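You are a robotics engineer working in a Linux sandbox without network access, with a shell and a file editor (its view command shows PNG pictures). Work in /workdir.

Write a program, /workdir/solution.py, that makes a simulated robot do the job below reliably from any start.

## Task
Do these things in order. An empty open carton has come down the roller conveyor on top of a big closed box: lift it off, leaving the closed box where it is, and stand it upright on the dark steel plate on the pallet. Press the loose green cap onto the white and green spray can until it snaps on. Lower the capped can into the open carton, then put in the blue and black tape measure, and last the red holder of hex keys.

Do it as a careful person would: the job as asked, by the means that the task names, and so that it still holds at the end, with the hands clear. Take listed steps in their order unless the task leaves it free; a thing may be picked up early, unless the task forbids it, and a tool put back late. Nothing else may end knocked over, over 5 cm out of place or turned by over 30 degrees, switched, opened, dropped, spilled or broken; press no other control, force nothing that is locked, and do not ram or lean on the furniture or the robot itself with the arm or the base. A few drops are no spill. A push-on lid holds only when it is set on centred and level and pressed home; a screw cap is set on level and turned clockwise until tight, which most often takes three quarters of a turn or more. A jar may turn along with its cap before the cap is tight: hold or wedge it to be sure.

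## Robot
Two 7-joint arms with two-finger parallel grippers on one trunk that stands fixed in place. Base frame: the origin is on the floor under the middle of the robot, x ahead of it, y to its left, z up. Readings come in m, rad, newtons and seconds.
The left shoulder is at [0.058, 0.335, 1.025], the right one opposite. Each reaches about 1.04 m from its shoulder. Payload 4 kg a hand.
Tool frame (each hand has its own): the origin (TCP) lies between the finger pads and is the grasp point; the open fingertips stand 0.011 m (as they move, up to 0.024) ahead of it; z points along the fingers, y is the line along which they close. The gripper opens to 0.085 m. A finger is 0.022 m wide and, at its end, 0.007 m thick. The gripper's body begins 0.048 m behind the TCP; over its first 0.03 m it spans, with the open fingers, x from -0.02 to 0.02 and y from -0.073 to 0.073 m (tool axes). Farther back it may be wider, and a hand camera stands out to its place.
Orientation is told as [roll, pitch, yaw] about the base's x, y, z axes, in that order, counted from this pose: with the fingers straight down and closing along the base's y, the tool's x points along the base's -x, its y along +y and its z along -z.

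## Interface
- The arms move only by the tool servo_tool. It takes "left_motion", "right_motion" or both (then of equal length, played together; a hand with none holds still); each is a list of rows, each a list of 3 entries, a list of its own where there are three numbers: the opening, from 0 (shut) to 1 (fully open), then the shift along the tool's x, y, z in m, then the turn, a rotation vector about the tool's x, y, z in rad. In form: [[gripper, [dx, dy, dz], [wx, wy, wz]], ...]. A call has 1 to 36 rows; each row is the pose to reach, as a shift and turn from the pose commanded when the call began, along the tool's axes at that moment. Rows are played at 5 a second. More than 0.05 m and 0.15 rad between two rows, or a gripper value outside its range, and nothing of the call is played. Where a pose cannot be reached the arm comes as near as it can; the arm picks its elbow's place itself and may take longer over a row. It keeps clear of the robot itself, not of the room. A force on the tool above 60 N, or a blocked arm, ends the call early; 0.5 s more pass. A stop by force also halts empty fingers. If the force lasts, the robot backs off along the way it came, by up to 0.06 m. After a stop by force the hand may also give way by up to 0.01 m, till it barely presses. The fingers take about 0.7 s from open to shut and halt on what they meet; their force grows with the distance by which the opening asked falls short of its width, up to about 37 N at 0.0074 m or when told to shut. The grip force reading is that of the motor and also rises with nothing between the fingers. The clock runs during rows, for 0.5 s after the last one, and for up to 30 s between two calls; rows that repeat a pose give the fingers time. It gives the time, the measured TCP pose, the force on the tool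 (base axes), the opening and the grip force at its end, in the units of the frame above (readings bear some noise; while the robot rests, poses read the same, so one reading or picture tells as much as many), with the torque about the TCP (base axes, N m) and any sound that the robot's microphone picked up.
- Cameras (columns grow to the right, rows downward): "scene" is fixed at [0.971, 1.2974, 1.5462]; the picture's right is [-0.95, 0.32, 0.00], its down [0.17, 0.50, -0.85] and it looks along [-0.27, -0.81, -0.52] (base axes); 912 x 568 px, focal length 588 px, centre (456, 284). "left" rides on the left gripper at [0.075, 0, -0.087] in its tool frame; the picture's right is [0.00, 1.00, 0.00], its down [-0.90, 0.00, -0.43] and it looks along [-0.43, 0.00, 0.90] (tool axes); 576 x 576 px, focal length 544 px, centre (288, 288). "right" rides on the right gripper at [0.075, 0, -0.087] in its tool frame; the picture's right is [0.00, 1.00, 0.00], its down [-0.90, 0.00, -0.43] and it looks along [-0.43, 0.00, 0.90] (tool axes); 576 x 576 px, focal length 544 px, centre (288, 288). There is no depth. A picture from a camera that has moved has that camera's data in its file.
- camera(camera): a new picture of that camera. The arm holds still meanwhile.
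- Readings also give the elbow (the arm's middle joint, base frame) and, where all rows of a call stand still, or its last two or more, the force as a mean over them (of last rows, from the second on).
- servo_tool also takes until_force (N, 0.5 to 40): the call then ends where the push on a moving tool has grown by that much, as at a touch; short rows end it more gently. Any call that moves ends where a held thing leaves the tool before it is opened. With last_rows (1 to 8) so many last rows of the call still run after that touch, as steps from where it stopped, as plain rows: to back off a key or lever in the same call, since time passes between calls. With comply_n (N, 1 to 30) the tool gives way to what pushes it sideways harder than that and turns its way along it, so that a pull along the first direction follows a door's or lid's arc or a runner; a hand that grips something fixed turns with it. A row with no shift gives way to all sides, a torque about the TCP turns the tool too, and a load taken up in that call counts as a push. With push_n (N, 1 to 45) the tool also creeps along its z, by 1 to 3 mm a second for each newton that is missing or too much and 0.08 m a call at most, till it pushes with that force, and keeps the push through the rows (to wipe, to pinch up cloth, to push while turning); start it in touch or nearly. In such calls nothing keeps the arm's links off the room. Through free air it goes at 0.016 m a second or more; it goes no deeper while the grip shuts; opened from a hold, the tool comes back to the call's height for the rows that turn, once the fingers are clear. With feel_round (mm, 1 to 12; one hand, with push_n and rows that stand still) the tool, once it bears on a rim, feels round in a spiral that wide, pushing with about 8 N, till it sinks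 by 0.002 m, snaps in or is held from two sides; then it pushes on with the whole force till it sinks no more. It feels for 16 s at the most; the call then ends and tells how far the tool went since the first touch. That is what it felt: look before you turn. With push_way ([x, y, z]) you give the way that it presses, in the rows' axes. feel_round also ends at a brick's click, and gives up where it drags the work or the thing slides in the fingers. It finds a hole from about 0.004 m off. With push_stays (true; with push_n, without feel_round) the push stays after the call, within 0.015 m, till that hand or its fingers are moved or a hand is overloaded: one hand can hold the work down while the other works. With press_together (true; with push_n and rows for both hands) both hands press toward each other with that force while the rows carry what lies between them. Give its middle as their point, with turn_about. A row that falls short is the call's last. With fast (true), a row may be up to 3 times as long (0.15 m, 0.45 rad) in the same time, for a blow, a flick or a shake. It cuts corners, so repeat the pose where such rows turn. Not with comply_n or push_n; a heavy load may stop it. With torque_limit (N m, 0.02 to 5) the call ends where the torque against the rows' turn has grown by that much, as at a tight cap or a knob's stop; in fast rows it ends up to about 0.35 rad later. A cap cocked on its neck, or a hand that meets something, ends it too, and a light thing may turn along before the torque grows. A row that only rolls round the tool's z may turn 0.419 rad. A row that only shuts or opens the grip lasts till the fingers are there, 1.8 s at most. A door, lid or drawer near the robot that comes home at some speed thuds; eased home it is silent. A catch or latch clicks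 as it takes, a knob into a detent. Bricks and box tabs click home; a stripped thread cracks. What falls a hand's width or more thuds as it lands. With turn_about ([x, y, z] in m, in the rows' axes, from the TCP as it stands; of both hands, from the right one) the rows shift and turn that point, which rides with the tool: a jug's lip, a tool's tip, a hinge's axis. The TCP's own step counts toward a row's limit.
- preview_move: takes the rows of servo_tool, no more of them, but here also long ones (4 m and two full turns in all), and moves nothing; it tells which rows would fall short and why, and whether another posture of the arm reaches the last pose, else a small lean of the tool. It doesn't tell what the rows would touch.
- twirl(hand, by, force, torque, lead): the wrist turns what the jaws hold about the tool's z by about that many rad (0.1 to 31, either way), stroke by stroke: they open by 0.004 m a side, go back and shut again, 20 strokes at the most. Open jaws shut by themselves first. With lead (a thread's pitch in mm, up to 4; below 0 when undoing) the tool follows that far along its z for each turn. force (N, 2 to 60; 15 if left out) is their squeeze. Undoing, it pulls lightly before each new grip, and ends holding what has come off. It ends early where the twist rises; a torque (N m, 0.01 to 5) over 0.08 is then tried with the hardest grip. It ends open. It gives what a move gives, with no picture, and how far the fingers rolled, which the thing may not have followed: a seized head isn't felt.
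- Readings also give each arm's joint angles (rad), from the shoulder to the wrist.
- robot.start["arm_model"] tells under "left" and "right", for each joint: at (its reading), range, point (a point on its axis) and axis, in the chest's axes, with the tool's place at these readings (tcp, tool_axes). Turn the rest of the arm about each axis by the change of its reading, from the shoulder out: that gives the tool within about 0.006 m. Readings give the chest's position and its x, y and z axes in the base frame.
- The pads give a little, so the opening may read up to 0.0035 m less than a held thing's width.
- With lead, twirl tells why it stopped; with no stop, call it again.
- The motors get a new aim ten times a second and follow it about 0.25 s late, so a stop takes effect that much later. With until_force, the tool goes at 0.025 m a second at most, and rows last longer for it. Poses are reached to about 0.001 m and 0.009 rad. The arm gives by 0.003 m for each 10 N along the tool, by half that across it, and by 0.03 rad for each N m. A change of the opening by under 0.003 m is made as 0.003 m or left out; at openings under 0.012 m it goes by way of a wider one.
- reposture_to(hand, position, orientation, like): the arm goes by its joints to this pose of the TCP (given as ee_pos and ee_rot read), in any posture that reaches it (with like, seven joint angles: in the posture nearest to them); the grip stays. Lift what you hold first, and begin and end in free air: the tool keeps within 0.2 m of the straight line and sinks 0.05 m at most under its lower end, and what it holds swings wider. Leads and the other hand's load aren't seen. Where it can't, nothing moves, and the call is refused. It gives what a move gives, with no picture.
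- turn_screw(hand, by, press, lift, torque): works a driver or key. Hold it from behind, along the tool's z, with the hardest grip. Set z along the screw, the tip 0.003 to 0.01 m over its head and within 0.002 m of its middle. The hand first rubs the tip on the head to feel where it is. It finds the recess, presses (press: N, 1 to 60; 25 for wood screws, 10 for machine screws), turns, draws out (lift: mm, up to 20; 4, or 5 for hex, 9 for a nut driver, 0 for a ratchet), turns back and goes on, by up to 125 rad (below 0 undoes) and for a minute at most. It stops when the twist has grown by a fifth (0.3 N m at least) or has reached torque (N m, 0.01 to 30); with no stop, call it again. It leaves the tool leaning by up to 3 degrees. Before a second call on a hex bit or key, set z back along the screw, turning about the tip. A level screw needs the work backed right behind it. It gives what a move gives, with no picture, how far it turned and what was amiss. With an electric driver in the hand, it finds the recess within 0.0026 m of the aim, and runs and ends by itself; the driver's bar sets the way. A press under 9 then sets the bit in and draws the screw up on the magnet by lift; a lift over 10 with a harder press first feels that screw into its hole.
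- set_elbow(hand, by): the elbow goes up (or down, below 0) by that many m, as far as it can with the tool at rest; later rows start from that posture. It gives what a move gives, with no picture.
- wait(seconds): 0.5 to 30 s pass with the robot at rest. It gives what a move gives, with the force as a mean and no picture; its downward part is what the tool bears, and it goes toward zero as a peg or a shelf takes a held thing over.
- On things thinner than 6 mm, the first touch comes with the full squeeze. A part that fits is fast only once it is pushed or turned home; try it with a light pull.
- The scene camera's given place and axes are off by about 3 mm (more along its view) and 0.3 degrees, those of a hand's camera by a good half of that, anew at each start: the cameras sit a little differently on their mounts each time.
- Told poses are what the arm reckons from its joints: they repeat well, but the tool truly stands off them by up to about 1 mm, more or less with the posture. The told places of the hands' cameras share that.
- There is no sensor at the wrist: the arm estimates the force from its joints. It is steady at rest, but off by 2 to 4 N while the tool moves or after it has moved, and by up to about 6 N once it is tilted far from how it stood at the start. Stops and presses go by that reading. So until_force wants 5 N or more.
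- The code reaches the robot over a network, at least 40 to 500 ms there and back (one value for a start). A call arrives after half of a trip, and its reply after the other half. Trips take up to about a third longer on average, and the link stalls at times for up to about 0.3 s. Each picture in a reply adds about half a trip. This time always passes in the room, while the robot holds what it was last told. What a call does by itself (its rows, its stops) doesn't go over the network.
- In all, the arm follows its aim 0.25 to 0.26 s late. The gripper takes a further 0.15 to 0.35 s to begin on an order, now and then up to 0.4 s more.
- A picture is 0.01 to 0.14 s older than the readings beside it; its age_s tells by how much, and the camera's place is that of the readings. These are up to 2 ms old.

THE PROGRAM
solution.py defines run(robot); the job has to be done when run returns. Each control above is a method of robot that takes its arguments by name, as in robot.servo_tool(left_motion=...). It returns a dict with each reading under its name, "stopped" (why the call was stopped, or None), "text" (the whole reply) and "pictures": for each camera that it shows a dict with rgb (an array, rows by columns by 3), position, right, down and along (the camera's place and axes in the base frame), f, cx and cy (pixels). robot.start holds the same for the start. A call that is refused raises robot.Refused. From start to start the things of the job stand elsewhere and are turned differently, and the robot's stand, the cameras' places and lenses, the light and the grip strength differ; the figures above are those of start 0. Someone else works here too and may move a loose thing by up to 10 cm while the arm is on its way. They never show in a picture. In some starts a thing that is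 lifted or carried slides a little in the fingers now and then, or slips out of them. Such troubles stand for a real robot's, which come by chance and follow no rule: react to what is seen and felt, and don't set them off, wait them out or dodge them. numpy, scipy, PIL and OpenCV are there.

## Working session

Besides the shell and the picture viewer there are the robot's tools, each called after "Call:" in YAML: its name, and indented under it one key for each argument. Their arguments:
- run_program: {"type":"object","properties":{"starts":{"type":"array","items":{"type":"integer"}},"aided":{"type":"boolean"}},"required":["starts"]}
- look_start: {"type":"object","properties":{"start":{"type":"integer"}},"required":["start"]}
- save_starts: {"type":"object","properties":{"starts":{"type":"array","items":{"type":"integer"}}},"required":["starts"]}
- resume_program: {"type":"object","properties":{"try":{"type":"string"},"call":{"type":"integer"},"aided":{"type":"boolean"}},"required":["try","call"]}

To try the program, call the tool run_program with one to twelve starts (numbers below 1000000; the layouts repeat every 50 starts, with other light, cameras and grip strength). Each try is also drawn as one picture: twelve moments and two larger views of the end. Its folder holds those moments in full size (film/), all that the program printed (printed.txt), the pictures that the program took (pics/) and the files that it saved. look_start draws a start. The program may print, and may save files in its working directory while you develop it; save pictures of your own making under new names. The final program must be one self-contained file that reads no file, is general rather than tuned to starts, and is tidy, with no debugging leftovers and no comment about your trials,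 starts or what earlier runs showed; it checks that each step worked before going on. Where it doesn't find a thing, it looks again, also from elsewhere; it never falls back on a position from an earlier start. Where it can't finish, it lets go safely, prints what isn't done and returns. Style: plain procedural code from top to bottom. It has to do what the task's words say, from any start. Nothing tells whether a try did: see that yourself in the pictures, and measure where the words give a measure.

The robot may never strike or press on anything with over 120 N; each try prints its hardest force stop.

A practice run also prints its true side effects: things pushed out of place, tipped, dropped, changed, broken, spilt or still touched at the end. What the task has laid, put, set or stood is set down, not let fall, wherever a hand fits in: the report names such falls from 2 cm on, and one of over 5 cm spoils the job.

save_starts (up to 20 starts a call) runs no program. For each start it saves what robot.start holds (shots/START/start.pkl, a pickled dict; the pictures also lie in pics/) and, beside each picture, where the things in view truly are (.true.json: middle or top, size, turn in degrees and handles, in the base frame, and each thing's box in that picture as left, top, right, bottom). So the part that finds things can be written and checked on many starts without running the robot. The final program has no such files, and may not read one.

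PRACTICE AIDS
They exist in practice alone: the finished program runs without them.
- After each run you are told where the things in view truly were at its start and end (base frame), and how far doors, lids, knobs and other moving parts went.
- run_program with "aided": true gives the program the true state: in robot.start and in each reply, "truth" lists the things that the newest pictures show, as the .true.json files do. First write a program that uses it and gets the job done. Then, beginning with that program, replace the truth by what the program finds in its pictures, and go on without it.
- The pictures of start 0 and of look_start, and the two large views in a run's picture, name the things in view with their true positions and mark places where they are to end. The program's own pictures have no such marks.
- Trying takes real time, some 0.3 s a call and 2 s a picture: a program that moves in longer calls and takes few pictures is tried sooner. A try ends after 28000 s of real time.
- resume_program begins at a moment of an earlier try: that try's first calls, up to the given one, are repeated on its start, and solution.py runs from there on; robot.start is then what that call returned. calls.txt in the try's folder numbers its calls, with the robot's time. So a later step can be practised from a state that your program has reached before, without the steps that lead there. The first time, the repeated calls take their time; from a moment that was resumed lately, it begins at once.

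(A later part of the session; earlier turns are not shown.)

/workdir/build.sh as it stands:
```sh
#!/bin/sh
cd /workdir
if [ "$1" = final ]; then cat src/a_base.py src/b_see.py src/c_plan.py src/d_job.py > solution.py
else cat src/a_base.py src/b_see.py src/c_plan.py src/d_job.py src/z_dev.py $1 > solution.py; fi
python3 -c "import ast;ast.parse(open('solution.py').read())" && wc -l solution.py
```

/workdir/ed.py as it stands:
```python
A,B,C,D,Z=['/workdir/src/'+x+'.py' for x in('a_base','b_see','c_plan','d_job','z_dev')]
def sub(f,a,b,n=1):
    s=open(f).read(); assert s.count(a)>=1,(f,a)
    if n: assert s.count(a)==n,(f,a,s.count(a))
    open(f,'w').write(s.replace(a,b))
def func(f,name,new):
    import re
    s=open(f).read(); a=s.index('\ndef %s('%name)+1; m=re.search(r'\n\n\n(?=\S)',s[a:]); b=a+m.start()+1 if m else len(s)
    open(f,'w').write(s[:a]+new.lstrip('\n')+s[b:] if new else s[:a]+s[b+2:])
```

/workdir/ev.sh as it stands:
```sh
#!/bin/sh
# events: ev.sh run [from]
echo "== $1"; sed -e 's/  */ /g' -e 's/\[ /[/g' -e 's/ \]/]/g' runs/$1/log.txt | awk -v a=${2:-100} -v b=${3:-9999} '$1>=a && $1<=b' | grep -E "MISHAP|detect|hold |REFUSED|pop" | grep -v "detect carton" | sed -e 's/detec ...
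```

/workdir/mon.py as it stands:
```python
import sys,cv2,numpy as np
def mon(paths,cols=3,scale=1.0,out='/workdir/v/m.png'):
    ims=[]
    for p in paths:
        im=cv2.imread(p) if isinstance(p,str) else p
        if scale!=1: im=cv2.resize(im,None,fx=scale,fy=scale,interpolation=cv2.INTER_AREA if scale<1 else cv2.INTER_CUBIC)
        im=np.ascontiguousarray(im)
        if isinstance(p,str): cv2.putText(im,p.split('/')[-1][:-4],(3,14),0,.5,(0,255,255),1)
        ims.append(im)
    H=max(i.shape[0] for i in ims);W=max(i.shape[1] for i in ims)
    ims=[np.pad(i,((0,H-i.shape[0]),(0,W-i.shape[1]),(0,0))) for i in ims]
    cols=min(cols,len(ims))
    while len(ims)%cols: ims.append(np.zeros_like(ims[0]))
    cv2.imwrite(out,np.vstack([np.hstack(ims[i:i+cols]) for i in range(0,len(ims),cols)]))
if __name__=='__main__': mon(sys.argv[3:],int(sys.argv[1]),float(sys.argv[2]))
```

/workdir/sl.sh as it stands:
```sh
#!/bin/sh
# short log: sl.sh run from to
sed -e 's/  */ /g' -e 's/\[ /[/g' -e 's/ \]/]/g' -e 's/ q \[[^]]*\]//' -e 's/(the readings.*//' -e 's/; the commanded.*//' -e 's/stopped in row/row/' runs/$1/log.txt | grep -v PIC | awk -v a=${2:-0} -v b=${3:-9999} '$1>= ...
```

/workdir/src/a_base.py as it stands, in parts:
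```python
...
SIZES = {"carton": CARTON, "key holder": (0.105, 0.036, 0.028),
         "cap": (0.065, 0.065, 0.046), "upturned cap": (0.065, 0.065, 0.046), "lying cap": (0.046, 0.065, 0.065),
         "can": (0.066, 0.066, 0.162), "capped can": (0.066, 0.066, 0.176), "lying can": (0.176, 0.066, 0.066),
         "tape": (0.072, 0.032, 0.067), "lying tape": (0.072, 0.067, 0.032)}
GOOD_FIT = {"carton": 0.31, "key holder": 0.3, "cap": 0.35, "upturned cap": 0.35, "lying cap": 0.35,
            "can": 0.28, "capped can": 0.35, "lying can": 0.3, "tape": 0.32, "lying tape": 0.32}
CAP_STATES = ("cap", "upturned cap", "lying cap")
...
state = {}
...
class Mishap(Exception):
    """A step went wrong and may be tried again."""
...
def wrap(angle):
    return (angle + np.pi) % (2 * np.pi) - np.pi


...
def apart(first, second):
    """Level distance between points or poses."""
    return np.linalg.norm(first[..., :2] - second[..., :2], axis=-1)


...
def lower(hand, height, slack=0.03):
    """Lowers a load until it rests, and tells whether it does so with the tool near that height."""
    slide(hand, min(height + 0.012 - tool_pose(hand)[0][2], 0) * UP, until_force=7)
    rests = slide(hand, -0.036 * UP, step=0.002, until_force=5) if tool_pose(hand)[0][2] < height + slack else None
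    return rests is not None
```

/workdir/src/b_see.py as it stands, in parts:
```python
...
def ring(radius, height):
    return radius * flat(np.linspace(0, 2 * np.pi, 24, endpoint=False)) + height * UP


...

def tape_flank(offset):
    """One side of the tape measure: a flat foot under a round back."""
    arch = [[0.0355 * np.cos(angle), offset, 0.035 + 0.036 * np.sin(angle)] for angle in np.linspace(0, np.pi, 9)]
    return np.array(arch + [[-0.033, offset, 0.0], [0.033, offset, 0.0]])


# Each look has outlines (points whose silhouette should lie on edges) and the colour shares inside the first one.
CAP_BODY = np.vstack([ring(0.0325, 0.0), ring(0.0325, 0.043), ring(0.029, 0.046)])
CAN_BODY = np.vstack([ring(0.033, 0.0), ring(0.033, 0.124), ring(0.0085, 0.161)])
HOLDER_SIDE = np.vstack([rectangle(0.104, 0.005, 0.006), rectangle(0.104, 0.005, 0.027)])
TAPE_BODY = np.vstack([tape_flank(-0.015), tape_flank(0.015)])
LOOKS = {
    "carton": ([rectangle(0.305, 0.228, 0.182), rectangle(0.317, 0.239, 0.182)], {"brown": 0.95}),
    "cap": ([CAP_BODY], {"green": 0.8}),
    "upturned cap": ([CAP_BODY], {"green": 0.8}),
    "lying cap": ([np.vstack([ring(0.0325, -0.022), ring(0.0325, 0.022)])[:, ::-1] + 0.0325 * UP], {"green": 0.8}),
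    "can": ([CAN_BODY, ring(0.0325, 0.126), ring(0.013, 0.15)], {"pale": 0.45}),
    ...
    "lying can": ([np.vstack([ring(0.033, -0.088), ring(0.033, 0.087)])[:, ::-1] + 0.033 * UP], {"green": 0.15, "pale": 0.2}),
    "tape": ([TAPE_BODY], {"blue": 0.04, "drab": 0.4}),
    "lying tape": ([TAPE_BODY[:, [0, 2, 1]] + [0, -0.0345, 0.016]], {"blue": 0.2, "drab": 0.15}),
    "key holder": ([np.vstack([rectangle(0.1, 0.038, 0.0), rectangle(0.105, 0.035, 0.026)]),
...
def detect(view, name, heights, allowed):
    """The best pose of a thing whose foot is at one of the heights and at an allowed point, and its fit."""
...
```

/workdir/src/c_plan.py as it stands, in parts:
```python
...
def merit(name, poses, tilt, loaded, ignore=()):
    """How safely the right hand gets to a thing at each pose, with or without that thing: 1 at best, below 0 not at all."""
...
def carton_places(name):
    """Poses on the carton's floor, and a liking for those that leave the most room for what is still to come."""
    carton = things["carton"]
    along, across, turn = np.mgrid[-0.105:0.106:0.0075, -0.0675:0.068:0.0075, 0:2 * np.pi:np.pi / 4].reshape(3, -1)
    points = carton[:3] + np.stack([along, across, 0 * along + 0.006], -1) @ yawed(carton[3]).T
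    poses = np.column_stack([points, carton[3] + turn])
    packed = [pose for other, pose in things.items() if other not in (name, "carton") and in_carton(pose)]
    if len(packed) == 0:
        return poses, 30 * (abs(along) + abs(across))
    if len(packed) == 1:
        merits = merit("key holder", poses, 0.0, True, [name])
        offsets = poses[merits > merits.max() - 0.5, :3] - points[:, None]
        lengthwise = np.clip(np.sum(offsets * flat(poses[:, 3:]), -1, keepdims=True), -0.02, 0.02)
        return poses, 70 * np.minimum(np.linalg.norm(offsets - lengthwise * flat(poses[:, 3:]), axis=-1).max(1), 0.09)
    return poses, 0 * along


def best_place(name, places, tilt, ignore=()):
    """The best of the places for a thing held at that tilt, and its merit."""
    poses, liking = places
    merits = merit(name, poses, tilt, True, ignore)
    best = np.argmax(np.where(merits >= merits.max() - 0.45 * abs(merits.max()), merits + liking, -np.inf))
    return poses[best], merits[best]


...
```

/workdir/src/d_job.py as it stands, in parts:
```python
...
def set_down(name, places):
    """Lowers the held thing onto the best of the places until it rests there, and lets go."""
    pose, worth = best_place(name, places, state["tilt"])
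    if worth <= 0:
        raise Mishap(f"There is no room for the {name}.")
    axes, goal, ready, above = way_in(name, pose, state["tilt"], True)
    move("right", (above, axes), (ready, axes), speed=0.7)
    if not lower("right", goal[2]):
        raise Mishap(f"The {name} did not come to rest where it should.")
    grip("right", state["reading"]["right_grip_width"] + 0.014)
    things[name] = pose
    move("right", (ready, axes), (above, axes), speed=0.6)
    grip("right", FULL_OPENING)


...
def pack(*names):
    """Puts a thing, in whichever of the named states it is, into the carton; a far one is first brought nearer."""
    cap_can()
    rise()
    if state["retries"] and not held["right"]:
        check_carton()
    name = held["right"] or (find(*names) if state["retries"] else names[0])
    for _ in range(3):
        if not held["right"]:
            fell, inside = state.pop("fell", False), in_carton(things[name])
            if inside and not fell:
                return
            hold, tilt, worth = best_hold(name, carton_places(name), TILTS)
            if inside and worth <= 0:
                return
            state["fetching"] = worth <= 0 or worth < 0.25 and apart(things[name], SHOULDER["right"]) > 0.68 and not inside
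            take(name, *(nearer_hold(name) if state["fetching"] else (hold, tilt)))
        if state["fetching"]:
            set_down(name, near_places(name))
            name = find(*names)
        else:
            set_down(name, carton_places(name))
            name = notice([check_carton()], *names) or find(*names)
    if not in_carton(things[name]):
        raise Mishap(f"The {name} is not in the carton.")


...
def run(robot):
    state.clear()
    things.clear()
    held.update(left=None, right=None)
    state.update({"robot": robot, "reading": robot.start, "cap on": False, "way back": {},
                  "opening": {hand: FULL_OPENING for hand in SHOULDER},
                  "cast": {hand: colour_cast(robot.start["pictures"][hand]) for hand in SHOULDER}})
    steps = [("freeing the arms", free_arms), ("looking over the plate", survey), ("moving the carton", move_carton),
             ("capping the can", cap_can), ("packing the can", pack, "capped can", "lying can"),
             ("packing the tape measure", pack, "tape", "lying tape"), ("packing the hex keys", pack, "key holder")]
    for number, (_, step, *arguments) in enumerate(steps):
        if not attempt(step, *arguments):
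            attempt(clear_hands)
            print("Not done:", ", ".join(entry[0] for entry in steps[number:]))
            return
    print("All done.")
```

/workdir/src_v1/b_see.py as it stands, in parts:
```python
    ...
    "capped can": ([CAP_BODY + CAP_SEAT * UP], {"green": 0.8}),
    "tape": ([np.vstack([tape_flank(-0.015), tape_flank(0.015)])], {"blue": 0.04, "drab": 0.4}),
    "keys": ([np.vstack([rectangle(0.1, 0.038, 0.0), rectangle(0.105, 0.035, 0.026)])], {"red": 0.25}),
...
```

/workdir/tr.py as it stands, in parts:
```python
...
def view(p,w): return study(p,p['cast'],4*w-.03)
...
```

View /workdir/v/m.png

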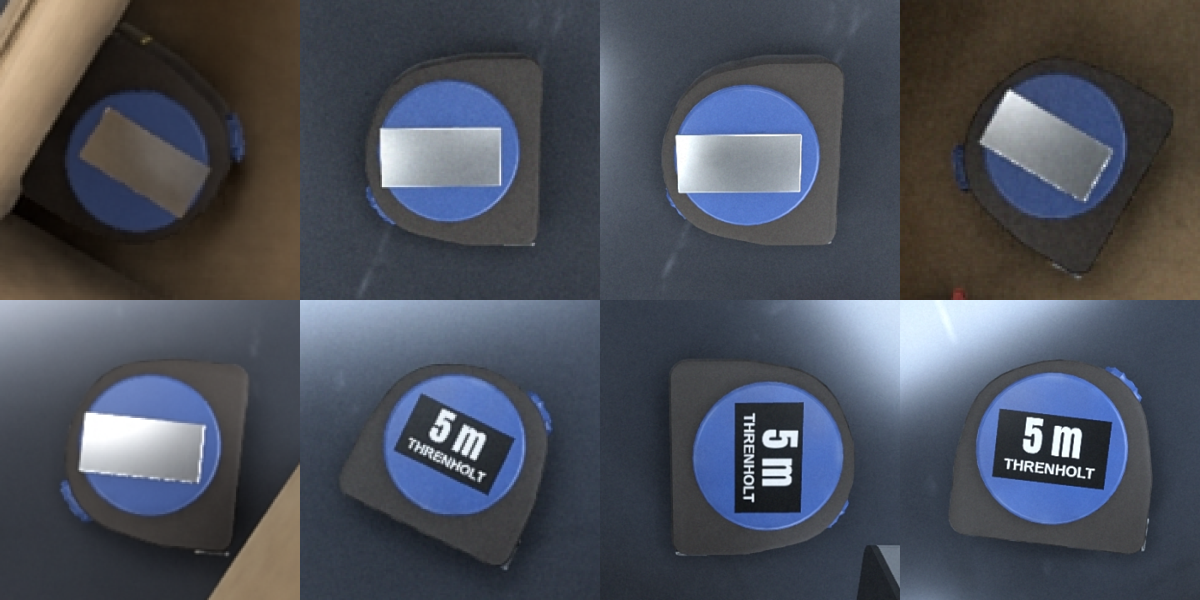

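```bash
cd /workdir && cat > t12.py <<'E'
from tr import *
import multiprocessing as mp
cv2.setNumThreads(1)
L=pickle.load(open('v/lt.pkl','rb'))
seen=set(); L2=[]
for x in L:
    key=(x[0],tuple(np.round(x[2]['position'],2)))
    if key not in seen: seen.add(key); L2.append(x)
old=LOOKS['lying tape']
def D(z): return np.array([[0.0335*np.cos(a),0.002+0.0315*np.sin(a),z] for a in np.linspace(0,np.pi,9)]+[[-0.036,-0.0335,z],[0.036,-0.0335,z]])
new=([np.vstack([D(0.002),D(0.03)]),ring(0.027,0.033)+[0,0.0025,0]],old[1])
new2=([np.vstack([D(0.002),D(0.03)]),ring(0.027,0.033)+[0,0.0025,0]],{'blue':.15})
def job(x):
    r,n,p,t,w,px=x; v=view(p,w); out=[]
    for lk in (old,new,new2):
        LOOKS['lying tape']=lk
        pose,fit=detect(v,'lying tape',[.728],lambda f:apart(f,np.zeros(2))<1.4)
        out.append('%.2f %s'%(fit,'-' if pose is None else '%4.0f %4.0f'%(apart(pose,np.array(t['centre']))*1000,np.degrees(wrap(2*(pose[3]-np.radians(t['yaw']))))/2)))
    pose,fit=detect(v,'tape',[.728],lambda f:apart(f,np.zeros(2))<1.4)
    return '%s %d z%.3f | %s | standing %.2f'%(r,n,t['centre'][2],' | '.join(out),fit)
with mp.Pool() as P: print('\n'.join(P.map(job,L2)))
E
python3 t12.py
```

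```text
025_start2 137 z0.744 | 0.41    5   10 | 0.50    3    0 | 0.50    3    0 | standing 0.23
025_start2 141 z0.744 | 0.44    4    8 | 0.52    3    0 | 0.52    3    0 | standing 0.34
025_start20 180 z0.750 | 0.38    5    3 | 0.43    4   86 | 0.43    4   86 | standing 0.24
025_start20 182 z0.750 | 0.39   11  -87 | 0.43    6    1 | 0.43    6    1 | standing 0.23
025_start23 137 z0.744 | 0.37    2    0 | 0.49    3   -4 | 0.49    3   -1 | standing 0.14
025_start23 139 z0.744 | 0.50    1   -0 | 0.59    1   -1 | 0.59    1   -2 | standing 0.31
025_start23 141 z0.744 | 0.42    2    0 | 0.57    1   -1 | 0.57    1   -1 | standing 0.20
025_start23 156 z0.750 | 0.38    6    1 | 0.45    2   -1 | 0.45    2   -3 | standing 0.08
025_start23 174 z0.750 | 0.32    6    2 | 0.46    1   88 | 0.46    1   88 | standing 0.10
026_start25 199 z0.744 | 0.35    3    8 | 0.43    3   -3 | 0.43    3   -3 | standing 0.05
026_start25 201 z0.744 | 0.40    3    7 | 0.45    3   -1 | 0.45    3   -1 | standing 0.11
026_start25 203 z0.744 | 0.40    3    6 | 0.47    2   -1 | 0.47    2   -1 | standing 0.24
026_start25 207 z0.744 | 0.41    2    2 | 0.48    2   -1 | 0.48    2   -1 | standing 0.22
026_start31 216 z0.744 | 0.43    4   -9 | 0.52    1    1 | 0.52    1    1 | standing 0.30
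026_start31 218 z0.744 | 0.46    3   -6 | 0.52    0    1 | 0.52    0    1 | standing 0.26
026_start31 220 z0.744 | 0.41    3   -5 | 0.51    1    1 | 0.51    1    1 | standing 0.42
026_start31 223 z0.744 | 0.49    2    7 | 0.57    3    1 | 0.57    3    1 | standing 0.42
026_start31 225 z0.744 | 0.47    2   -6 | 0.54    3    1 | 0.54    3    1 | standing 0.39
026_start31 237 z0.744 | 0.44    4    8 | 0.53    2   -1 | 0.53    2   -1 | standing 0.27
026_start31 239 z0.744 | 0.42    4    6 | 0.50    2    1 | 0.50    2    1 | standing 0.41
026_start31 241 z0.744 | 0.49    3    6 | 0.56    1   -0 | 0.56    1   -0 | standing 0.38
026_start31 243 z0.744 | 0.46    3   -6 | 0.48    1   -1 | 0.48    1   -1 | standing 0.28
```

```bash
cd /workdir && cat > e1.py <<'E'
from ed import *
func(B,'tape_flank','''
def tape_flank(offset):
    """One side of the tape measure: a flat foot under a round back."""
    arch = [[0.0355 * np.cos(angle), offset, 0.035 + 0.036 * np.sin(angle)] for angle in np.linspace(0, np.pi, 9)]
    return np.array(arch + [[-0.033, offset, 0.0], [0.033, offset, 0.0]])


def tape_face(height):
    """The flat side of the lying tape measure."""
    arch = [[0.0335 * np.cos(angle), 0.002 + 0.0315 * np.sin(angle), height] for angle in np.linspace(0, np.pi, 9)]
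    return np.array(arch + [[-0.036, -0.0335, height], [0.036, -0.0335, height]])
''')
sub(B,'TAPE_BODY = np.vstack([tape_flank(-0.015), tape_flank(0.015)])\n','')
sub(B,'"tape": ([TAPE_BODY],','"tape": ([np.vstack([tape_flank(-0.015), tape_flank(0.015)])],')
sub(B,'''([TAPE_BODY[:, [0, 2, 1]] + [0, -0.0345, 0.016]], {"blue": 0.2, "drab": 0.15})''','''([np.vstack([tape_face(0.002), tape_face(0.03)]), ring(0.027, 0.033) + [0, 0.0025, 0]], {"blue": 0.15})''')
sub(A,'"lying tape": 0.32}','"lying tape": 0.34}')
sub(C,'''        return poses, 30 * (abs(along) + abs(across))
''','''        return poses, 30 * (abs(along) + abs(across) - (SIZES[name][0] - SIZES[name][1]) * abs(np.cos(turn)))
''')
sub(C,'''    merits = merit(name, poses, tilt, True, ignore)
    best =''','''    merits = merit(name, poses, tilt, True, ignore)
    for blocked in state["blocked"]:
        merits *= np.clip(apart(poses, blocked) / 0.08, 0.1, 1)
    best =''')
sub(D,'''    if not lower("right", goal[2]):
        raise Mishap(f"The {name} did''','''    if not lower("right", goal[2]):
        state["blocked"].append(pose)
        raise Mishap(f"The {name} did''')
sub(D,'"way back": {},','"way back": {}, "blocked": [],')
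sub(D,'if inside and worth <= 0:','if inside and worth < 0.2:')
E
python3 e1.py && grep -n "state" tm.py | head; python3 tv2.py '02[4-6]*' 'lying tape,tape' 2>&1 | tail -8
cat > z_dropc.py <<'E'
E
sed "s/^_DROPS=.*/_DROPS={'carton':1}/" z_drop.py > z_dropc.py; ./build.sh z_dropc.py
```

```text
6:    T=truth(s);R,o=room(s); things.clear(); state['plate']=.728; state['retries']=0
13:    state['steel']=(c,cv2.distanceTransform(m.astype(np.uint8),cv2.DIST_L2,5)*MAP_CELL); return R,o
lying tape 493 t0.4 good 196 [0.05 0.06 0.07 0.15] 
  false (np.float64(0.3), '5_start21', 30, np.float64(0.031), np.float32(1.0)) (np.float64(0.3), '5_start19', 10, np.float64(0.81), np.float32(0.0)) (np.float64(0.29), '6_start33', 10, np.float64(0.871), np.float32(0.0)) (np.float64(0.29), '6_start26', 10, np.float64(0.906), np.float32(0.0)) (np.float64(0.26), '6_start26', 181, np.float64(0.928), np.float32(0.0)) (np.float64(0.26), '6_start26', 129, np.float64(0.928), np.float32(0.0)) (np.float64(0.25), '6_start26', 155, np.float64(0.928), np.float32(0.0)) 
  miss 175 ('4_start11', 6, np.float64(0.17)) ('4_start11', 118, np.float64(0.15)) ('4_start11', 132, np.float64(0.15)) ('4_start11', 152, np.float64(0.07)) ('4_start11', 172, np.float64(0.07)) ('4_start3', 6, np.float64(0.2)) ('4_start3', 109, np.float64(0.06)) ('4_start3', 130, np.float64(0.07))
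tape 493 t0.2 good 195 [0.05 0.06 0.34 0.46] 
  false (np.float64(0.52), '4_start32', 4, np.float64(0.021), np.float32(0.7)) (np.float64(0.44), '6_start25', 85, 9, 0) (np.float64(0.37), '5_start2', 153, np.float64(0.021), np.float32(1.0)) (np.float64(0.36), '5_start2', 149, np.float64(0.02), np.float32(1.0)) (np.float64(0.36), '5_start2', 145, np.float64(0.021), np.float32(1.0)) (np.float64(0.34), '5_start2', 141, np.float64(0.02), np.float32(1.0)) (np.float64(0.29), '5_start34', 32, np.float64(0.023), np.float32(0.4)) 
  miss 33 ('5_start19', 32, 0.0) ('5_start2', 137, np.float64(0.23)) ('5_start2', 141, np.float64(0.34)) ('5_start2', 145, np.float64(0.36)) ('5_start2', 149, np.float64(0.36)) ('5_start2', 153, np.float64(0.37)) ('5_start20', 180, np.float64(0.24)) ('5_start20', 182, np.float64(0.23))
1200 solution.py
```

Call:
run_program:
  starts: [1,6,15,21,36,37]
  aided: true

```text
start 1: the program ran to its end; ended at 392 s after 168 calls; force stops 0; side effects: none; picture: runs/027_start1/film.png
truly, at the start (base frame, m): open cardboard box middle [0.922, 0.407, 0.93], turned -135.0 degrees; steel plate top [0.63, -0.983, 0.728], turned -135.0 degrees; chain lube can middle [0.453, -0.566, 0.809], turned 7.0 degrees; tape measure middle [0.764, -0.466, 0.761], turned 107.0 degrees; hex key set middle [0.652, -0.571, 0.742], turned 106.0 degrees; cardboard box middle [0.926, 0.407, 0.695], turned -135.0 degrees
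truly, at the end (base frame, m): open cardboard box middle [0.316, -0.834, 0.818], turned 119.0 degrees; steel plate top [0.63, -0.983, 0.728], turned -135.0 degrees; chain lube can middle [0.238, -0.787, 0.815], turned -68.0 degrees; tape measure middle [0.347, -0.901, 0.767], turned 165.0 degrees; hex key set middle [0.337, -0.826, 0.748], turned 29.0 degrees; cardboard box middle [0.926, 0.407, 0.695], turned -135.0 degrees; lid middle [0.238, -0.787, 0.887], turned 115.0 degrees
FORCED DROP of the carton
The cap is no longer where it was.
The fingers met something on their way to the key holder.
All done.

start 6: the program ran to its end; ended at 428 s after 169 calls; force stops 0; side effects: open box was dropped, not set down; picture: runs/027_start6/film.png
truly, at the start (base frame, m): open cardboard box middle [0.922, 0.478, 0.93], turned -135.0 degrees; steel plate top [0.63, -0.912, 0.728], turned -135.0 degrees; chain lube can middle [0.528, -0.37, 0.809], turned 62.0 degrees; tape measure middle [0.657, -0.528, 0.761], turned 171.0 degrees; hex key set middle [0.466, -0.552, 0.742], turned -125.0 degrees; cardboard box middle [0.926, 0.477, 0.695], turned -135.0 degrees
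truly, at the end (base frame, m): open cardboard box middle [0.725, -0.449, 0.855], turned 138.0 degrees; chain lube can middle [0.528, -0.37, 0.809], turned 62.0 degrees; tape measure middle [0.657, -0.527, 0.761], turned 171.0 degrees; hex key set middle [0.466, -0.552, 0.742], turned -125.0 degrees; cardboard box middle [0.926, 0.477, 0.695], turned -135.0 degrees
FORCED DROP of the carton
The carton is not to be seen standing upright.
The carton is no longer where it was.
The carton is not to be seen standing upright.
The carton is no longer where it was.
The carton is no longer where it was.
Not done: moving the carton, capping the can, packing the can, packing the tape measure, packing the hex keys

start 15: the program ran to its end; ended at 195 s after 91 calls; force stops 0; side effects: open box was dropped, not set down; picture: runs/027_start15/film.png
truly, at the start (base frame, m): open cardboard box middle [0.314, 0.89, 0.93], turned -90.0 degrees; steel plate top [1.09, -0.3, 0.728], turned -90.0 degrees; chain lube can middle [0.538, -0.158, 0.809], turned 70.0 degrees; tape measure middle [0.759, -0.108, 0.761], turned 0.0 degrees; hex key set middle [0.881, -0.15, 0.742], turned -91.0 degrees; cardboard box middle [0.317, 0.892, 0.695], turned -90.0 degrees
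truly, at the end (base frame, m): open cardboard box middle [0.729, -0.203, 0.865], turned 114.0 degrees; steel plate top [1.09, -0.3, 0.728], turned -90.0 degrees; chain lube can middle [0.538, -0.158, 0.809], turned 70.0 degrees; tape measure middle [0.759, -0.108, 0.761], turned 0.0 degrees; hex key set middle [0.89, -0.151, 0.742], turned -81.0 degrees; cardboard box middle [0.317, 0.892, 0.695], turned -90.0 degrees
FORCED DROP of the carton
The left arm fell short.
The left arm fell short.
The left arm fell short.
The left arm fell short.
The left arm fell short.
The left arm fell short.
The left arm fell short.
The left arm fell short.
Not done: moving the carton, capping the can, packing the can, packing the tape measure, packing the hex keys

start 21: the program ran to its end; ended at 313 s after 142 calls; force stops 0; side effects: open box was dropped, not set down; picture: runs/027_start21/film.png
truly, at the start (base frame, m): open cardboard box middle [0.922, 0.478, 0.93], turned -135.0 degrees; steel plate top [0.629, -0.912, 0.728], turned -135.0 degrees; chain lube can middle [0.573, -0.52, 0.809], turned 82.0 degrees; tape measure middle [0.736, -0.357, 0.761], turned 44.0 degrees; hex key set middle [0.772, -0.544, 0.742], turned -36.0 degrees; cardboard box middle [0.926, 0.477, 0.695], turned -135.0 degrees
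truly, at the end (base frame, m): open cardboard box middle [0.289, -0.829, 0.818], turned 89.0 degrees; steel plate top [0.629, -0.912, 0.728], turned -135.0 degrees; chain lube can middle [0.329, -0.75, 0.815], turned 52.0 degrees; tape measure middle [0.31, -0.881, 0.767], turned -136.0 degrees; hex key set middle [0.259, -0.828, 0.748], turned -1.0 degrees; cardboard box middle [0.926, 0.477, 0.695], turned -135.0 degrees; lid middle [0.329, -0.75, 0.887], turned 165.0 degrees
FORCED DROP of the carton
All done.

start 36: the program ran to its end; ended at 493 s after 233 calls; force stops 0; side effects: open box was dropped, not set down; picture: runs/027_start36/film.png
truly, at the start (base frame, m): open cardboard box middle [0.922, 0.478, 0.93], turned -135.0 degrees; steel plate top [0.63, -0.912, 0.728], turned -135.0 degrees; chain lube can middle [0.453, -0.415, 0.809], turned -7.0 degrees; tape measure middle [0.774, -0.39, 0.761], turned -3.0 degrees; hex key set middle [0.524, -0.597, 0.742], turned -148.0 degrees; cardboard box middle [0.926, 0.477, 0.695], turned -135.0 degrees
truly, at the end (base frame, m): open cardboard box middle [0.307, -0.816, 0.818], turned 109.0 degrees; steel plate top [0.63, -0.912, 0.728], turned -135.0 degrees; chain lube can middle [0.322, -0.725, 0.815], turned -18.0 degrees; tape measure middle [0.297, -0.862, 0.767], turned -70.0 degrees; hex key set middle [0.237, -0.764, 0.748], turned 155.0 degrees; cardboard box middle [0.926, 0.477, 0.695], turned -135.0 degrees; lid middle [0.322, -0.725, 0.887], turned -172.0 degrees
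FORCED DROP of the carton
The tape slipped out of the right hand.
The right arm stopped in row 1 (right hand): the held thing left the tool; the commanded pose is now the measured one.
The tape slipped out of the right hand.
The key holder slipped out of the right hand.
The right arm stopped in row 1 (right hand): the held thing left the tool; the commanded pose is now the measured one.
The key holder slipped out of the right hand.
The key holder slipped out of the right hand.
The right arm stopped in row 1 (right hand): the held thing left the tool; the commanded pose is now the measured one.
All done.

start 37: the program ran to its end; ended at 442 s after 213 calls; force stops 0; side effects: none; picture: runs/027_start37/film.png
truly, at the start (base frame, m): open cardboard box middle [0.922, 0.478, 0.93], turned -135.0 degrees; steel plate top [0.63, -0.912, 0.728], turned -135.0 degrees; chain lube can middle [0.531, -0.435, 0.809], turned -82.0 degrees; tape measure middle [0.621, -0.478, 0.761], turned -129.0 degrees; hex key set middle [0.77, -0.477, 0.742], turned 4.0 degrees; cardboard box middle [0.926, 0.477, 0.695], turned -135.0 degrees
truly, at the end (base frame, m): open cardboard box middle [0.289, -0.825, 0.818], turned 89.0 degrees; steel plate top [0.63, -0.912, 0.728], turned -135.0 degrees; chain lube can middle [0.337, -0.743, 0.815], turned -113.0 degrees; tape measure middle [0.296, -0.849, 0.75], turned -131.0 degrees; hex key set middle [0.248, -0.754, 0.748], turned -46.0 degrees; cardboard box middle [0.926, 0.477, 0.695], turned -135.0 degrees; lid middle [0.337, -0.743, 0.887], turned 165.0 degrees
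FORCED DROP of the carton
The tape slipped out of the right hand.
The lying tape slipped out of the right hand.
The lying tape slipped out of the right hand.
All done.
```

View /workdir/runs/027_start6/film.png

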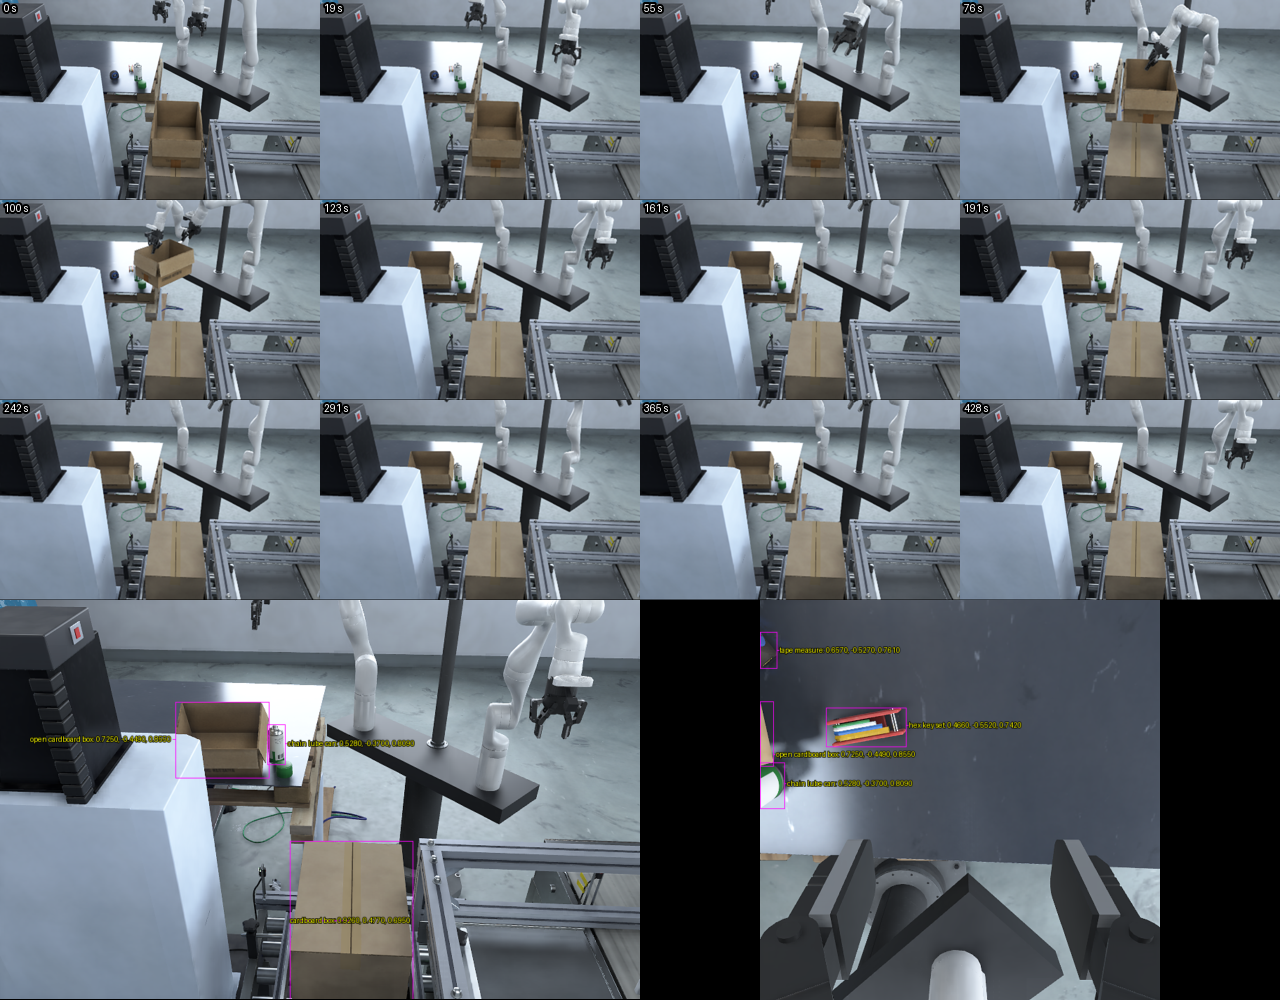

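```bash
cd /workdir && ./sl.sh 027_start15 60 200 170 | head -60; ./ev.sh 027_start36 150 | head -70
```

```text
 61.1 #27 servo l 3 [0.33 0.738 1.033] w0.0154/42 F [1. 1. -3.] 
 63.1 #28 servo l 7 [0.351 0.738 1.213] w0.0154/41 F [1. 1. -3.] 
 69.1 #29 servo l 27 [0.421 -0. 1.096] w0.0154/42 F [-0. 0. -3.] 
 70.5 #30 servo r 1 [0.383 -0.66 1.2] w0.0704/0 F [-0. 2. 1.] 
 74.0 #31 servo r 14 [0.532 -0.118 1.219] w0.0704/0 F [0. 0. -1.] 
 74.0 refit carton 0.63 [0.58 0.004 0.931 -0.025] err [1.6 0.9 0.6] yaw 1 tilt 1
 76.0 #33 servo r 3 [0.554 -0.114 1.148] w0.0704/0 F [-1. -0. 1.] 
 79.3 #34 servo r 14 [0.577 -0.115 1.086] w0.0704/0 F [0. -1. 2.] 
 81.1 #35 servo r 1 [0.577 -0.116 1.086] w0.0141/42 F [1. -2. 2.] 
 82.5 #36 servo l 1 [0.421 0. 1.096] w0.0602/0 F [-0. -0. -1.] 
 83.9 #37 servo l 4 [0.421 0.05 1.183] w0.0602/0 F [-1. 0. -0.] 
 87.8 #38 repos l 0 [0.383 0.661 1.2] w0.0602/0 F [1. 0. -1.] 
 90.0 #39 servo r 6 [0.611 -0.263 1.088] w0.0851/0 F [0. 0. 1.] 
 91.6 #40 wait r 0 [0.611 -0.263 1.088] w0.0851/0 F [0. -0. 1.] 
 91.6 MISHAP FORCED DROP of the carton
 92.8 #41 servo r 1 [0.611 -0.263 1.088] w0.0605/0 F [-0. -0. 1.] 
 94.2 #42 servo r 4 [0.582 -0.244 1.183] w0.0605/0 F [1. 0. 1.] 
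 97.7 #43 repos r 0 [0.383 -0.66 1.2] w0.0605/0 F [0. 0. 2.] 
 100.7 #44 repos r 0 [0.453 -0.283 1.472] w0.0605/0 F [0. -2. 0.] 
 100.7 detect carton 0.38 [0.705 -0.214 0.798 1.944] err [-23.8 -10.7 76.2] yaw -3 tilt 15
 103.9 #46 repos r 0 [0.613 -0.231 1.336] w0.0605/0 F [-1. -1. 1.] 
 103.9 detect carton 0.42 [0.711 -0.21 0.786 1.911] err [-18.3 -6.8 64.1] yaw -4 tilt 15
 109.5 #48 repos r 0 [0.382 -0.66 1.2] w0.0605/0 F [-1. 1. 1.] 
 109.5 REFUSED reposture_to it found no way there; nothing moved
 115.6 #49 servo l 28 [0.514 0.098 1.122] w0.0602/0 F [-0. 0. -1.] 
 117.7 #50 wait r 0 [0.383 -0.66 1.2] w0.0605/0 F [-1. 1. 2.] 
 118.7 #51 servo l 6 [0.512 0.094 1.121] w0.0602/0 F [0. -0. 0.] 
 120.7 #52 wait r 0 [0.383 -0.66 1.2] w0.0605/0 F [-0. 1. 2.] 
 120.7 MISHAP The left arm fell short.
 121.5 #53 servo l 4 [0.509 0.096 1.126] w0.0602/0 F [0. -0. -0.] 
 123.6 #54 wait r 0 [0.383 -0.66 1.2] w0.0605/0 F [-1. 2. 2.] 
 124.4 #55 servo l 8 [0.508 0.099 1.132] w0.0602/0 F [-0. 0. 0.] 
 126.6 #56 wait r 0 [0.383 -0.66 1.2] w0.0605/0 F [-1. 2. 2.] 
 126.6 MISHAP The left arm fell short.
 127.4 #57 servo l 4 [0.506 0.101 1.138] w0.0602/0 F [-0. 1. -0.] 
 129.5 #58 wait r 0 [0.383 -0.66 1.2] w0.0605/0 F [-1. 2. 2.] 
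 130.2 #59 servo l 8 [0.504 0.105 1.143] w0.0602/0 F [1. 1. -1.] 
 132.3 #60 wait r 0 [0.383 -0.66 1.2] w0.0605/0 F [-0. 2. 2.] 
 132.3 MISHAP The left arm fell short.
 133.1 #61 servo l 4 [0.503 0.107 1.15] w0.0602/0 F [1. 1. 0.] 
 135.2 #62 wait r 0 [0.383 -0.66 1.2] w0.0605/0 F [0. 1. 1.] 
 136.0 #63 servo l 8 [0.501 0.111 1.157] w0.0602/0 F [-0. 1. -0.] 
 138.0 #64 wait r 0 [0.383 -0.66 1.2] w0.0605/0 F [0. 1. 0.] 
 138.0 MISHAP The left arm fell short.
 144.6 #65 repos l 0 [0.383 0.66 1.2] w0.0602/0 F [0. -0. 0.] 
 147.8 #66 repos r 0 [0.524 -0.371 1.431] w0.0605/0 F [-1. -2. 1.] 
 147.8 detect carton 0.39 [0.717 -0.219 0.783 1.945] err [-12.2 -16. 61.1] yaw -3 tilt 15
 152.8 #68 repos r 0 [0.624 -0.236 1.321] w0.0605/0 F [1. -2. 1.] 
 152.8 detect carton 0.41 [0.718 -0.212 0.772 1.907] err [-10.7 -9.3 50.4] yaw -5 tilt 15
 158.2 #70 repos r 0 [0.383 -0.66 1.2] w0.0605/0 F [0. 0. 1.] 
 158.2 REFUSED reposture_to it found no way there; nothing moved
 164.4 #71 servo l 29 [0.52 0.098 1.113] w0.0602/0 F [1. 1. 0.] 
 166.5 #72 wait r 0 [0.383 -0.66 1.2] w0.0605/0 F [-1. 0. 1.] 
 167.3 #73 servo l 6 [0.518 0.095 1.114] w0.0602/0 F [1. -0. 1.] 
 169.4 #74 wait r 0 [0.383 -0.66 1.2] w0.0605/0 F [-1. 1. 1.] 
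 169.4 MISHAP The left arm fell short.
 169.4 STEP clear_hands
 170.1 #75 servo l 4 [0.517 0.098 1.122] w0.0602/0 F [0. 0. 0.] 
 172.2 #76 wait r 0 [0.383 -0.66 1.2] w0.0605/0 F [-1. 0. 0.] 
 173.0 #77 servo l 7 [0.515 0.102 1.129] w0.0602/0 F [1. 0. -0.] 
== 027_start36
 150.7 hold cap [0. 0. 0. 0.262] tilt 0 worth 1.00
 181.4 hold capped can [0. 0. 0. 6.021] tilt 0 worth 1.00
 195.3 hold capped can [0. 0. 0. 6.021] tilt 0 worth 0.79
 234.4 capped can 0.54 err [1. 0.8 -7.1] yaw 0 tilt 0
 234.4 lying can 0.08 err [1.6 -22. -7.1] yaw -61 tilt 0
 234.4 hold tape [-0. 0. -0. 0.] tilt 15 worth 0.97
 254.9 !! The tape slipped out of the right hand.
 255.5 !! The right arm stopped in row 1 (right hand): the held thing left the tool; the commanded pose is now
 267.2 tape 0.53 err [0.3 -0.5 -1.1] yaw 0 tilt 1
 267.2 lying tape 0.13 err [-6.4 -7.8 -1.1] yaw 56 tilt 1
 270.8 tape 0.46 err [1.4 -1.2 -1.1] yaw 2 tilt 1
 270.8 lying tape 0.13 err [-5.4 -7.9 -1.1] yaw 55 tilt 1
 270.8 hold tape [-0. -0. -0. 0.] tilt 15 worth 1.00
 293.2 !! The tape slipped out of the right hand.
 302.1 tape 0.47 err [0.8 0.1 -1.1] yaw 2 tilt 1
 302.1 lying tape 0.15 err [-8. -3.4 -1.1] yaw 55 tilt 1
 306.1 tape 0.42 err [1.9 -0. -1.1] yaw 0 tilt 1
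 306.1 lying tape 0.14 err [-7.1 -6.2 -1.1] yaw 57 tilt 1
 306.1 hold tape [-0. 0. 0. 3.142] tilt 8 worth 1.00
 350.5 tape 0.51 err [0.6 -3. -7.1] yaw 1 tilt 1
 350.5 lying tape 0.06 err [-1. -8.7 -7.1] yaw 17 tilt 1
 350.5 hold key holder [-0. -0. -0. 0.] tilt 0 worth 0.47
 371.3 !! The key holder slipped out of the right hand.
 372.1 !! The right arm stopped in row 1 (right hand): the held thing left the tool; the commanded pose is now
 381.1 key holder 0.51 err [1.4 -0.7 -1.1] yaw 1 tilt 0
 385.0 key holder 0.50 err [1.7 -1.6 -1.1] yaw 1 tilt 0
 385.0 hold key holder [-0. -0. -0. 0.] tilt 0 worth 0.70
 401.7 !! The key holder slipped out of the right hand.
 412.8 key holder 0.52 err [2.1 0.1 -1.1] yaw 0 tilt 0
 416.5 key holder 0.49 err [2.5 -1. -1.1] yaw 0 tilt 0
 416.5 hold key holder [-0. -0. -0. 0.] tilt 0 worth 0.82
 435.8 !! The key holder slipped out of the right hand.
 436.5 !! The right arm stopped in row 1 (right hand): the held thing left the tool; the commanded pose is now
 445.7 key holder 0.51 err [2.1 -0.6 -1.1] yaw 0 tilt 0
 449.4 key holder 0.47 err [2.3 -1.4 -1.1] yaw 0 tilt 0
 449.4 hold key holder [-0. -0. -0. 0.] tilt 0 worth 0.96
 493.0 key holder 0.41 err [-0.8 -0.1 -7.1] yaw 0 tilt 0
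```

```bash
cd /workdir && grep -v PIC runs/027_start36/log.txt | sed -e 's/  */ /g' -e 's/\[ /[/g' -e 's/ \]/]/g' -e 's/ q \[[^]]*\]//' | grep -B5 "slipped" | cut -c1-170; echo;  grep -v PIC runs/027_start37/log.txt | sed -e 's/  */ /g' -e 's/\[ /[/g' -e 's/ \]/]/g' -e 's/ q \[[^]]*\]//' | grep -B5 "slipped" | cut -c1-170
```

```text
 246.7 refit tape 0.42 [0.777 -0.39 0.727 -0.042] err [3.3 -0.3 -1.1] yaw 1 tilt 1
 248.4 #111 servo r 1 [0.758 -0.389 0.846] w0.0659/0 F [1. 2. -0.] 
 252.1 #112 servo r 15 [0.778 -0.391 0.774] w0.0659/0 F [-0. 1. -0.] 
 253.6 #113 servo r 1 [0.778 -0.391 0.774] w0.0320/21 F [-0. 1. -0.] 
 254.9 #114 servo r 3 [0.777 -0.39 0.819] w0.0265/1 F [-1. 2. -0.] 
 254.9 MISHAP The tape slipped out of the right hand.
--
 284.4 #130 servo r 15 [0.804 -0.393 0.774] w0.0659/0 F [-0. 1. 0.] 
 285.9 #131 servo r 1 [0.804 -0.392 0.774] w0.0320/21 F [-1. 2. 0.] 
 287.4 #132 servo r 3 [0.804 -0.393 0.818] w0.0320/21 F [1. 4. -4.] 
 290.0 #133 servo r 6 [0.804 -0.393 0.991] w0.0320/21 F [-0. 2. -4.] 
 293.2 #134 servo r 25 [0.684 -0.633 0.99] w0.0000/16 F [1. 2. -0.] thud stopped in row 9 (right hand): the held thing left the tool; the commanded pose is now the measur
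 293.2 MISHAP The tape slipped out of the right hand.
--
 362.4 #166 servo r 1 [0.527 -0.597 0.831] w0.0706/0 F [0. 3. 2.] 
 366.3 #167 servo r 16 [0.527 -0.598 0.756] w0.0706/0 F [0. 2. 0.] 
 367.8 #168 servo r 1 [0.527 -0.598 0.756] w0.0359/20 F [-0. 2. -0.] 
 369.1 #169 servo r 3 [0.528 -0.598 0.801] w0.0359/21 F [0. 2. 0.] 
 371.3 #170 servo r 6 [0.526 -0.598 0.971] w0.0000/17 F [0. 3. 1.] thud stopped in row 6 (right hand): the held thing left the tool; the commanded pose is now the measure
 371.3 MISHAP The key holder slipped out of the right hand.
--
 393.4 refit key holder 0.56 [0.526 -0.601 0.727 0.57] err [2.9 -0.6 -1.1] yaw 1 tilt 0
 395.0 #184 servo r 1 [0.526 -0.6 0.831] w0.0698/0 F [-1. 3. 1.] 
 398.7 #185 servo r 15 [0.525 -0.601 0.755] w0.0698/0 F [1. 3. 1.] 
 400.4 #186 servo r 1 [0.525 -0.601 0.756] w0.0359/21 F [1. 2. 2.] 
 401.7 #187 servo r 3 [0.527 -0.6 0.801] w0.0000/16 F [0. 4. -2.] stopped in row 3 (right hand): the held thing left the tool; the commanded pose is now the measured one
 401.7 MISHAP The key holder slipped out of the right hand.
--
 426.9 #201 servo r 1 [0.526 -0.601 0.831] w0.0698/0 F [0. 1. 0.] 
 430.6 #202 servo r 15 [0.527 -0.601 0.756] w0.0698/0 F [0. 1. 1.] 
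 432.6 #203 servo r 1 [0.526 -0.601 0.756] w0.0359/21 F [-0. 2. 1.] 
 433.9 #204 servo r 3 [0.527 -0.602 0.801] w0.0359/21 F [-1. -1. -1.] 
 435.8 #205 servo r 6 [0.526 -0.602 0.971] w0.0359/0 F [1. 4. -0.] 
 435.8 MISHAP The key holder slipped out of the right hand.

 233.4 #111 servo r 15 [0.619 -0.481 0.776] w0.0664/0 F [-0. 0. 0.] 
 235.4 #112 servo r 1 [0.619 -0.481 0.776] w0.0320/21 F [-0. 0. 1.] 
 236.6 #113 servo r 3 [0.618 -0.481 0.82] w0.0320/21 F [1. 1. -3.] 
 238.4 #114 servo r 6 [0.619 -0.479 0.99] w0.0320/21 F [0. 1. -3.] 
 240.7 #115 servo r 20 [0.562 -0.625 0.991] w0.0000/15 F [-1. 0. -0.] thud stopped in row 6 (right hand): the held thing left the tool; the commanded pose is now the meas
 240.7 MISHAP The tape slipped out of the right hand.
--
 265.2 #127 servo r 1 [0.538 -0.522 0.828] w0.0852/0 F [-0. 2. -1.] 
 269.0 #128 servo r 16 [0.537 -0.522 0.751] w0.0852/0 F [1. 1. 2.] 
 270.9 #129 servo r 1 [0.538 -0.522 0.752] w0.0724/21 F [0. 0. 1.] 
 272.1 #130 servo r 3 [0.537 -0.522 0.797] w0.0724/21 F [-0. 0. -2.] 
 274.1 #131 servo r 6 [0.539 -0.522 0.948] w0.0184/2 F [0. 0. -1.] thud stopped in row 6 (right hand): the held thing left the tool; the commanded pose is now the measure
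 274.1 MISHAP The lying tape slipped out of the right hand.
--
 296.8 refit lying tape 0.54 [0.541 -0.521 0.728 0.418] err [2.6 0.3 0.3] yaw -4 tilt 90
 298.1 #144 servo r 1 [0.541 -0.52 0.827] w0.0852/0 F [1. 0. 0.] 
 301.7 #145 servo r 15 [0.541 -0.52 0.752] w0.0852/0 F [0. 1. -0.] 
 303.4 #146 servo r 1 [0.541 -0.521 0.752] w0.0724/20 F [1. 1. 0.] 
 304.8 #147 servo r 3 [0.54 -0.52 0.798] w0.0616/0 F [-1. 1. -1.] stopped in row 3 (right hand): the held thing left the tool; the commanded pose is now the measured one
 304.8 MISHAP The lying tape slipped out of the right hand.
```

```bash
cd /workdir && for f in runs/*/log.txt; do grep -v PIC $f | grep -B1 "MISHAP.*slipped" | grep -v '^--' | sed -e 's/  */ /g' -e 's/\[ /[/g' -e 's/ \]/]/g' -e 's/ q \[[^]]*\]//' -e 's/stopped in //' -e 's/(right.*//' -e 's/ F \[[^]]*\]//' | paste - - | sed -e "s|^|$(echo $f | cut -d/ -f2) |" -e 's/[0-9.]* MISHAP The//' -e 's/slipped out of the//' ; done | cut -c1-140
```

```text
024_start11  91.0 #37 servo r 35 [0.188 -0.84 1.096] w0.0000/22 thud row 31 	  carton  right hand.
024_start11  225.8 #114 servo r 6 [0.736 -0.459 0.926] w0.0048/2 row 4 	  tape  right hand.
024_start11  250.8 #128 servo r 6 [0.733 -0.461 0.948] w0.0000/23 row 5 	  tape  right hand.
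024_start32  127.6 #54 servo r 3 [0.59 0.119 0.799] w0.0628/0 row 3 	  cap  right hand.
024_start32  156.7 #70 servo r 10 [0.585 -0.101 0.988] w0.0612/0 thud row 7 	  cap  right hand.
024_start44  176.6 #80 servo r 3 [0.64 -0.529 0.929] w0.0000/22 row 3 	  capped can  right hand.
025_start19  178.4 #72 servo r 3 [0.533 -0.07 0.789] w0.0640/9 row 2 	  cap  right hand.
025_start20  96.7 #37 servo r 35 [0.201 -0.818 1.093] w0.0000/35 thud row 30 	  carton  right hand.
025_start20  185.7 #87 servo r 8 [0.432 -0.47 0.984] w0.0621/0 thud row 8 	  cap  right hand.
025_start20  273.2 #142 servo r 6 [0.389 -0.468 0.814] w0.0473/2 row 1 	  lying can  right hand.
025_start23  378.3 #184 servo r 6 [0.285 -0.744 0.939] w0.0251/1 row 5 	  key holder  right hand.
026_start18  389.7 #191 servo r 22 [0.552 -0.781 0.971] w0.0000/24 thud row 14 	  key holder  right hand.
026_start33  95.2 #41 servo r 7 [0.528 -0.449 1.01] w0.0000/32 row 5 	  carton  right hand.
026_start33  195.6 #92 servo r 10 [0.593 0.052 0.988] w0.0589/0 thud row 6 	  cap  right hand.
026_start33  449.9 #226 servo r 6 [0.604 -0.509 0.932] w0.0000/33 row 5 	  key holder  right hand.
027_start36  254.9 #114 servo r 3 [0.777 -0.39 0.819] w0.0265/1 	  tape  right hand.
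027_start36  293.2 #134 servo r 25 [0.684 -0.633 0.99] w0.0000/16 thud row 9 	  tape  right hand.
027_start36  371.3 #170 servo r 6 [0.526 -0.598 0.971] w0.0000/17 thud row 6 	  key holder  right hand.
027_start36  401.7 #187 servo r 3 [0.527 -0.6 0.801] w0.0000/16 row 3 	  key holder  right hand.
027_start36  435.8 #205 servo r 6 [0.526 -0.602 0.971] w0.0359/0 	  key holder  right hand.
027_start37  240.7 #115 servo r 20 [0.562 -0.625 0.991] w0.0000/15 thud row 6 	  tape  right hand.
027_start37  274.1 #131 servo r 6 [0.539 -0.522 0.948] w0.0184/2 thud row 6 	  lying tape  right hand.
027_start37  304.8 #147 servo r 3 [0.54 -0.52 0.798] w0.0616/0 row 3 	  lying tape  right hand.
```

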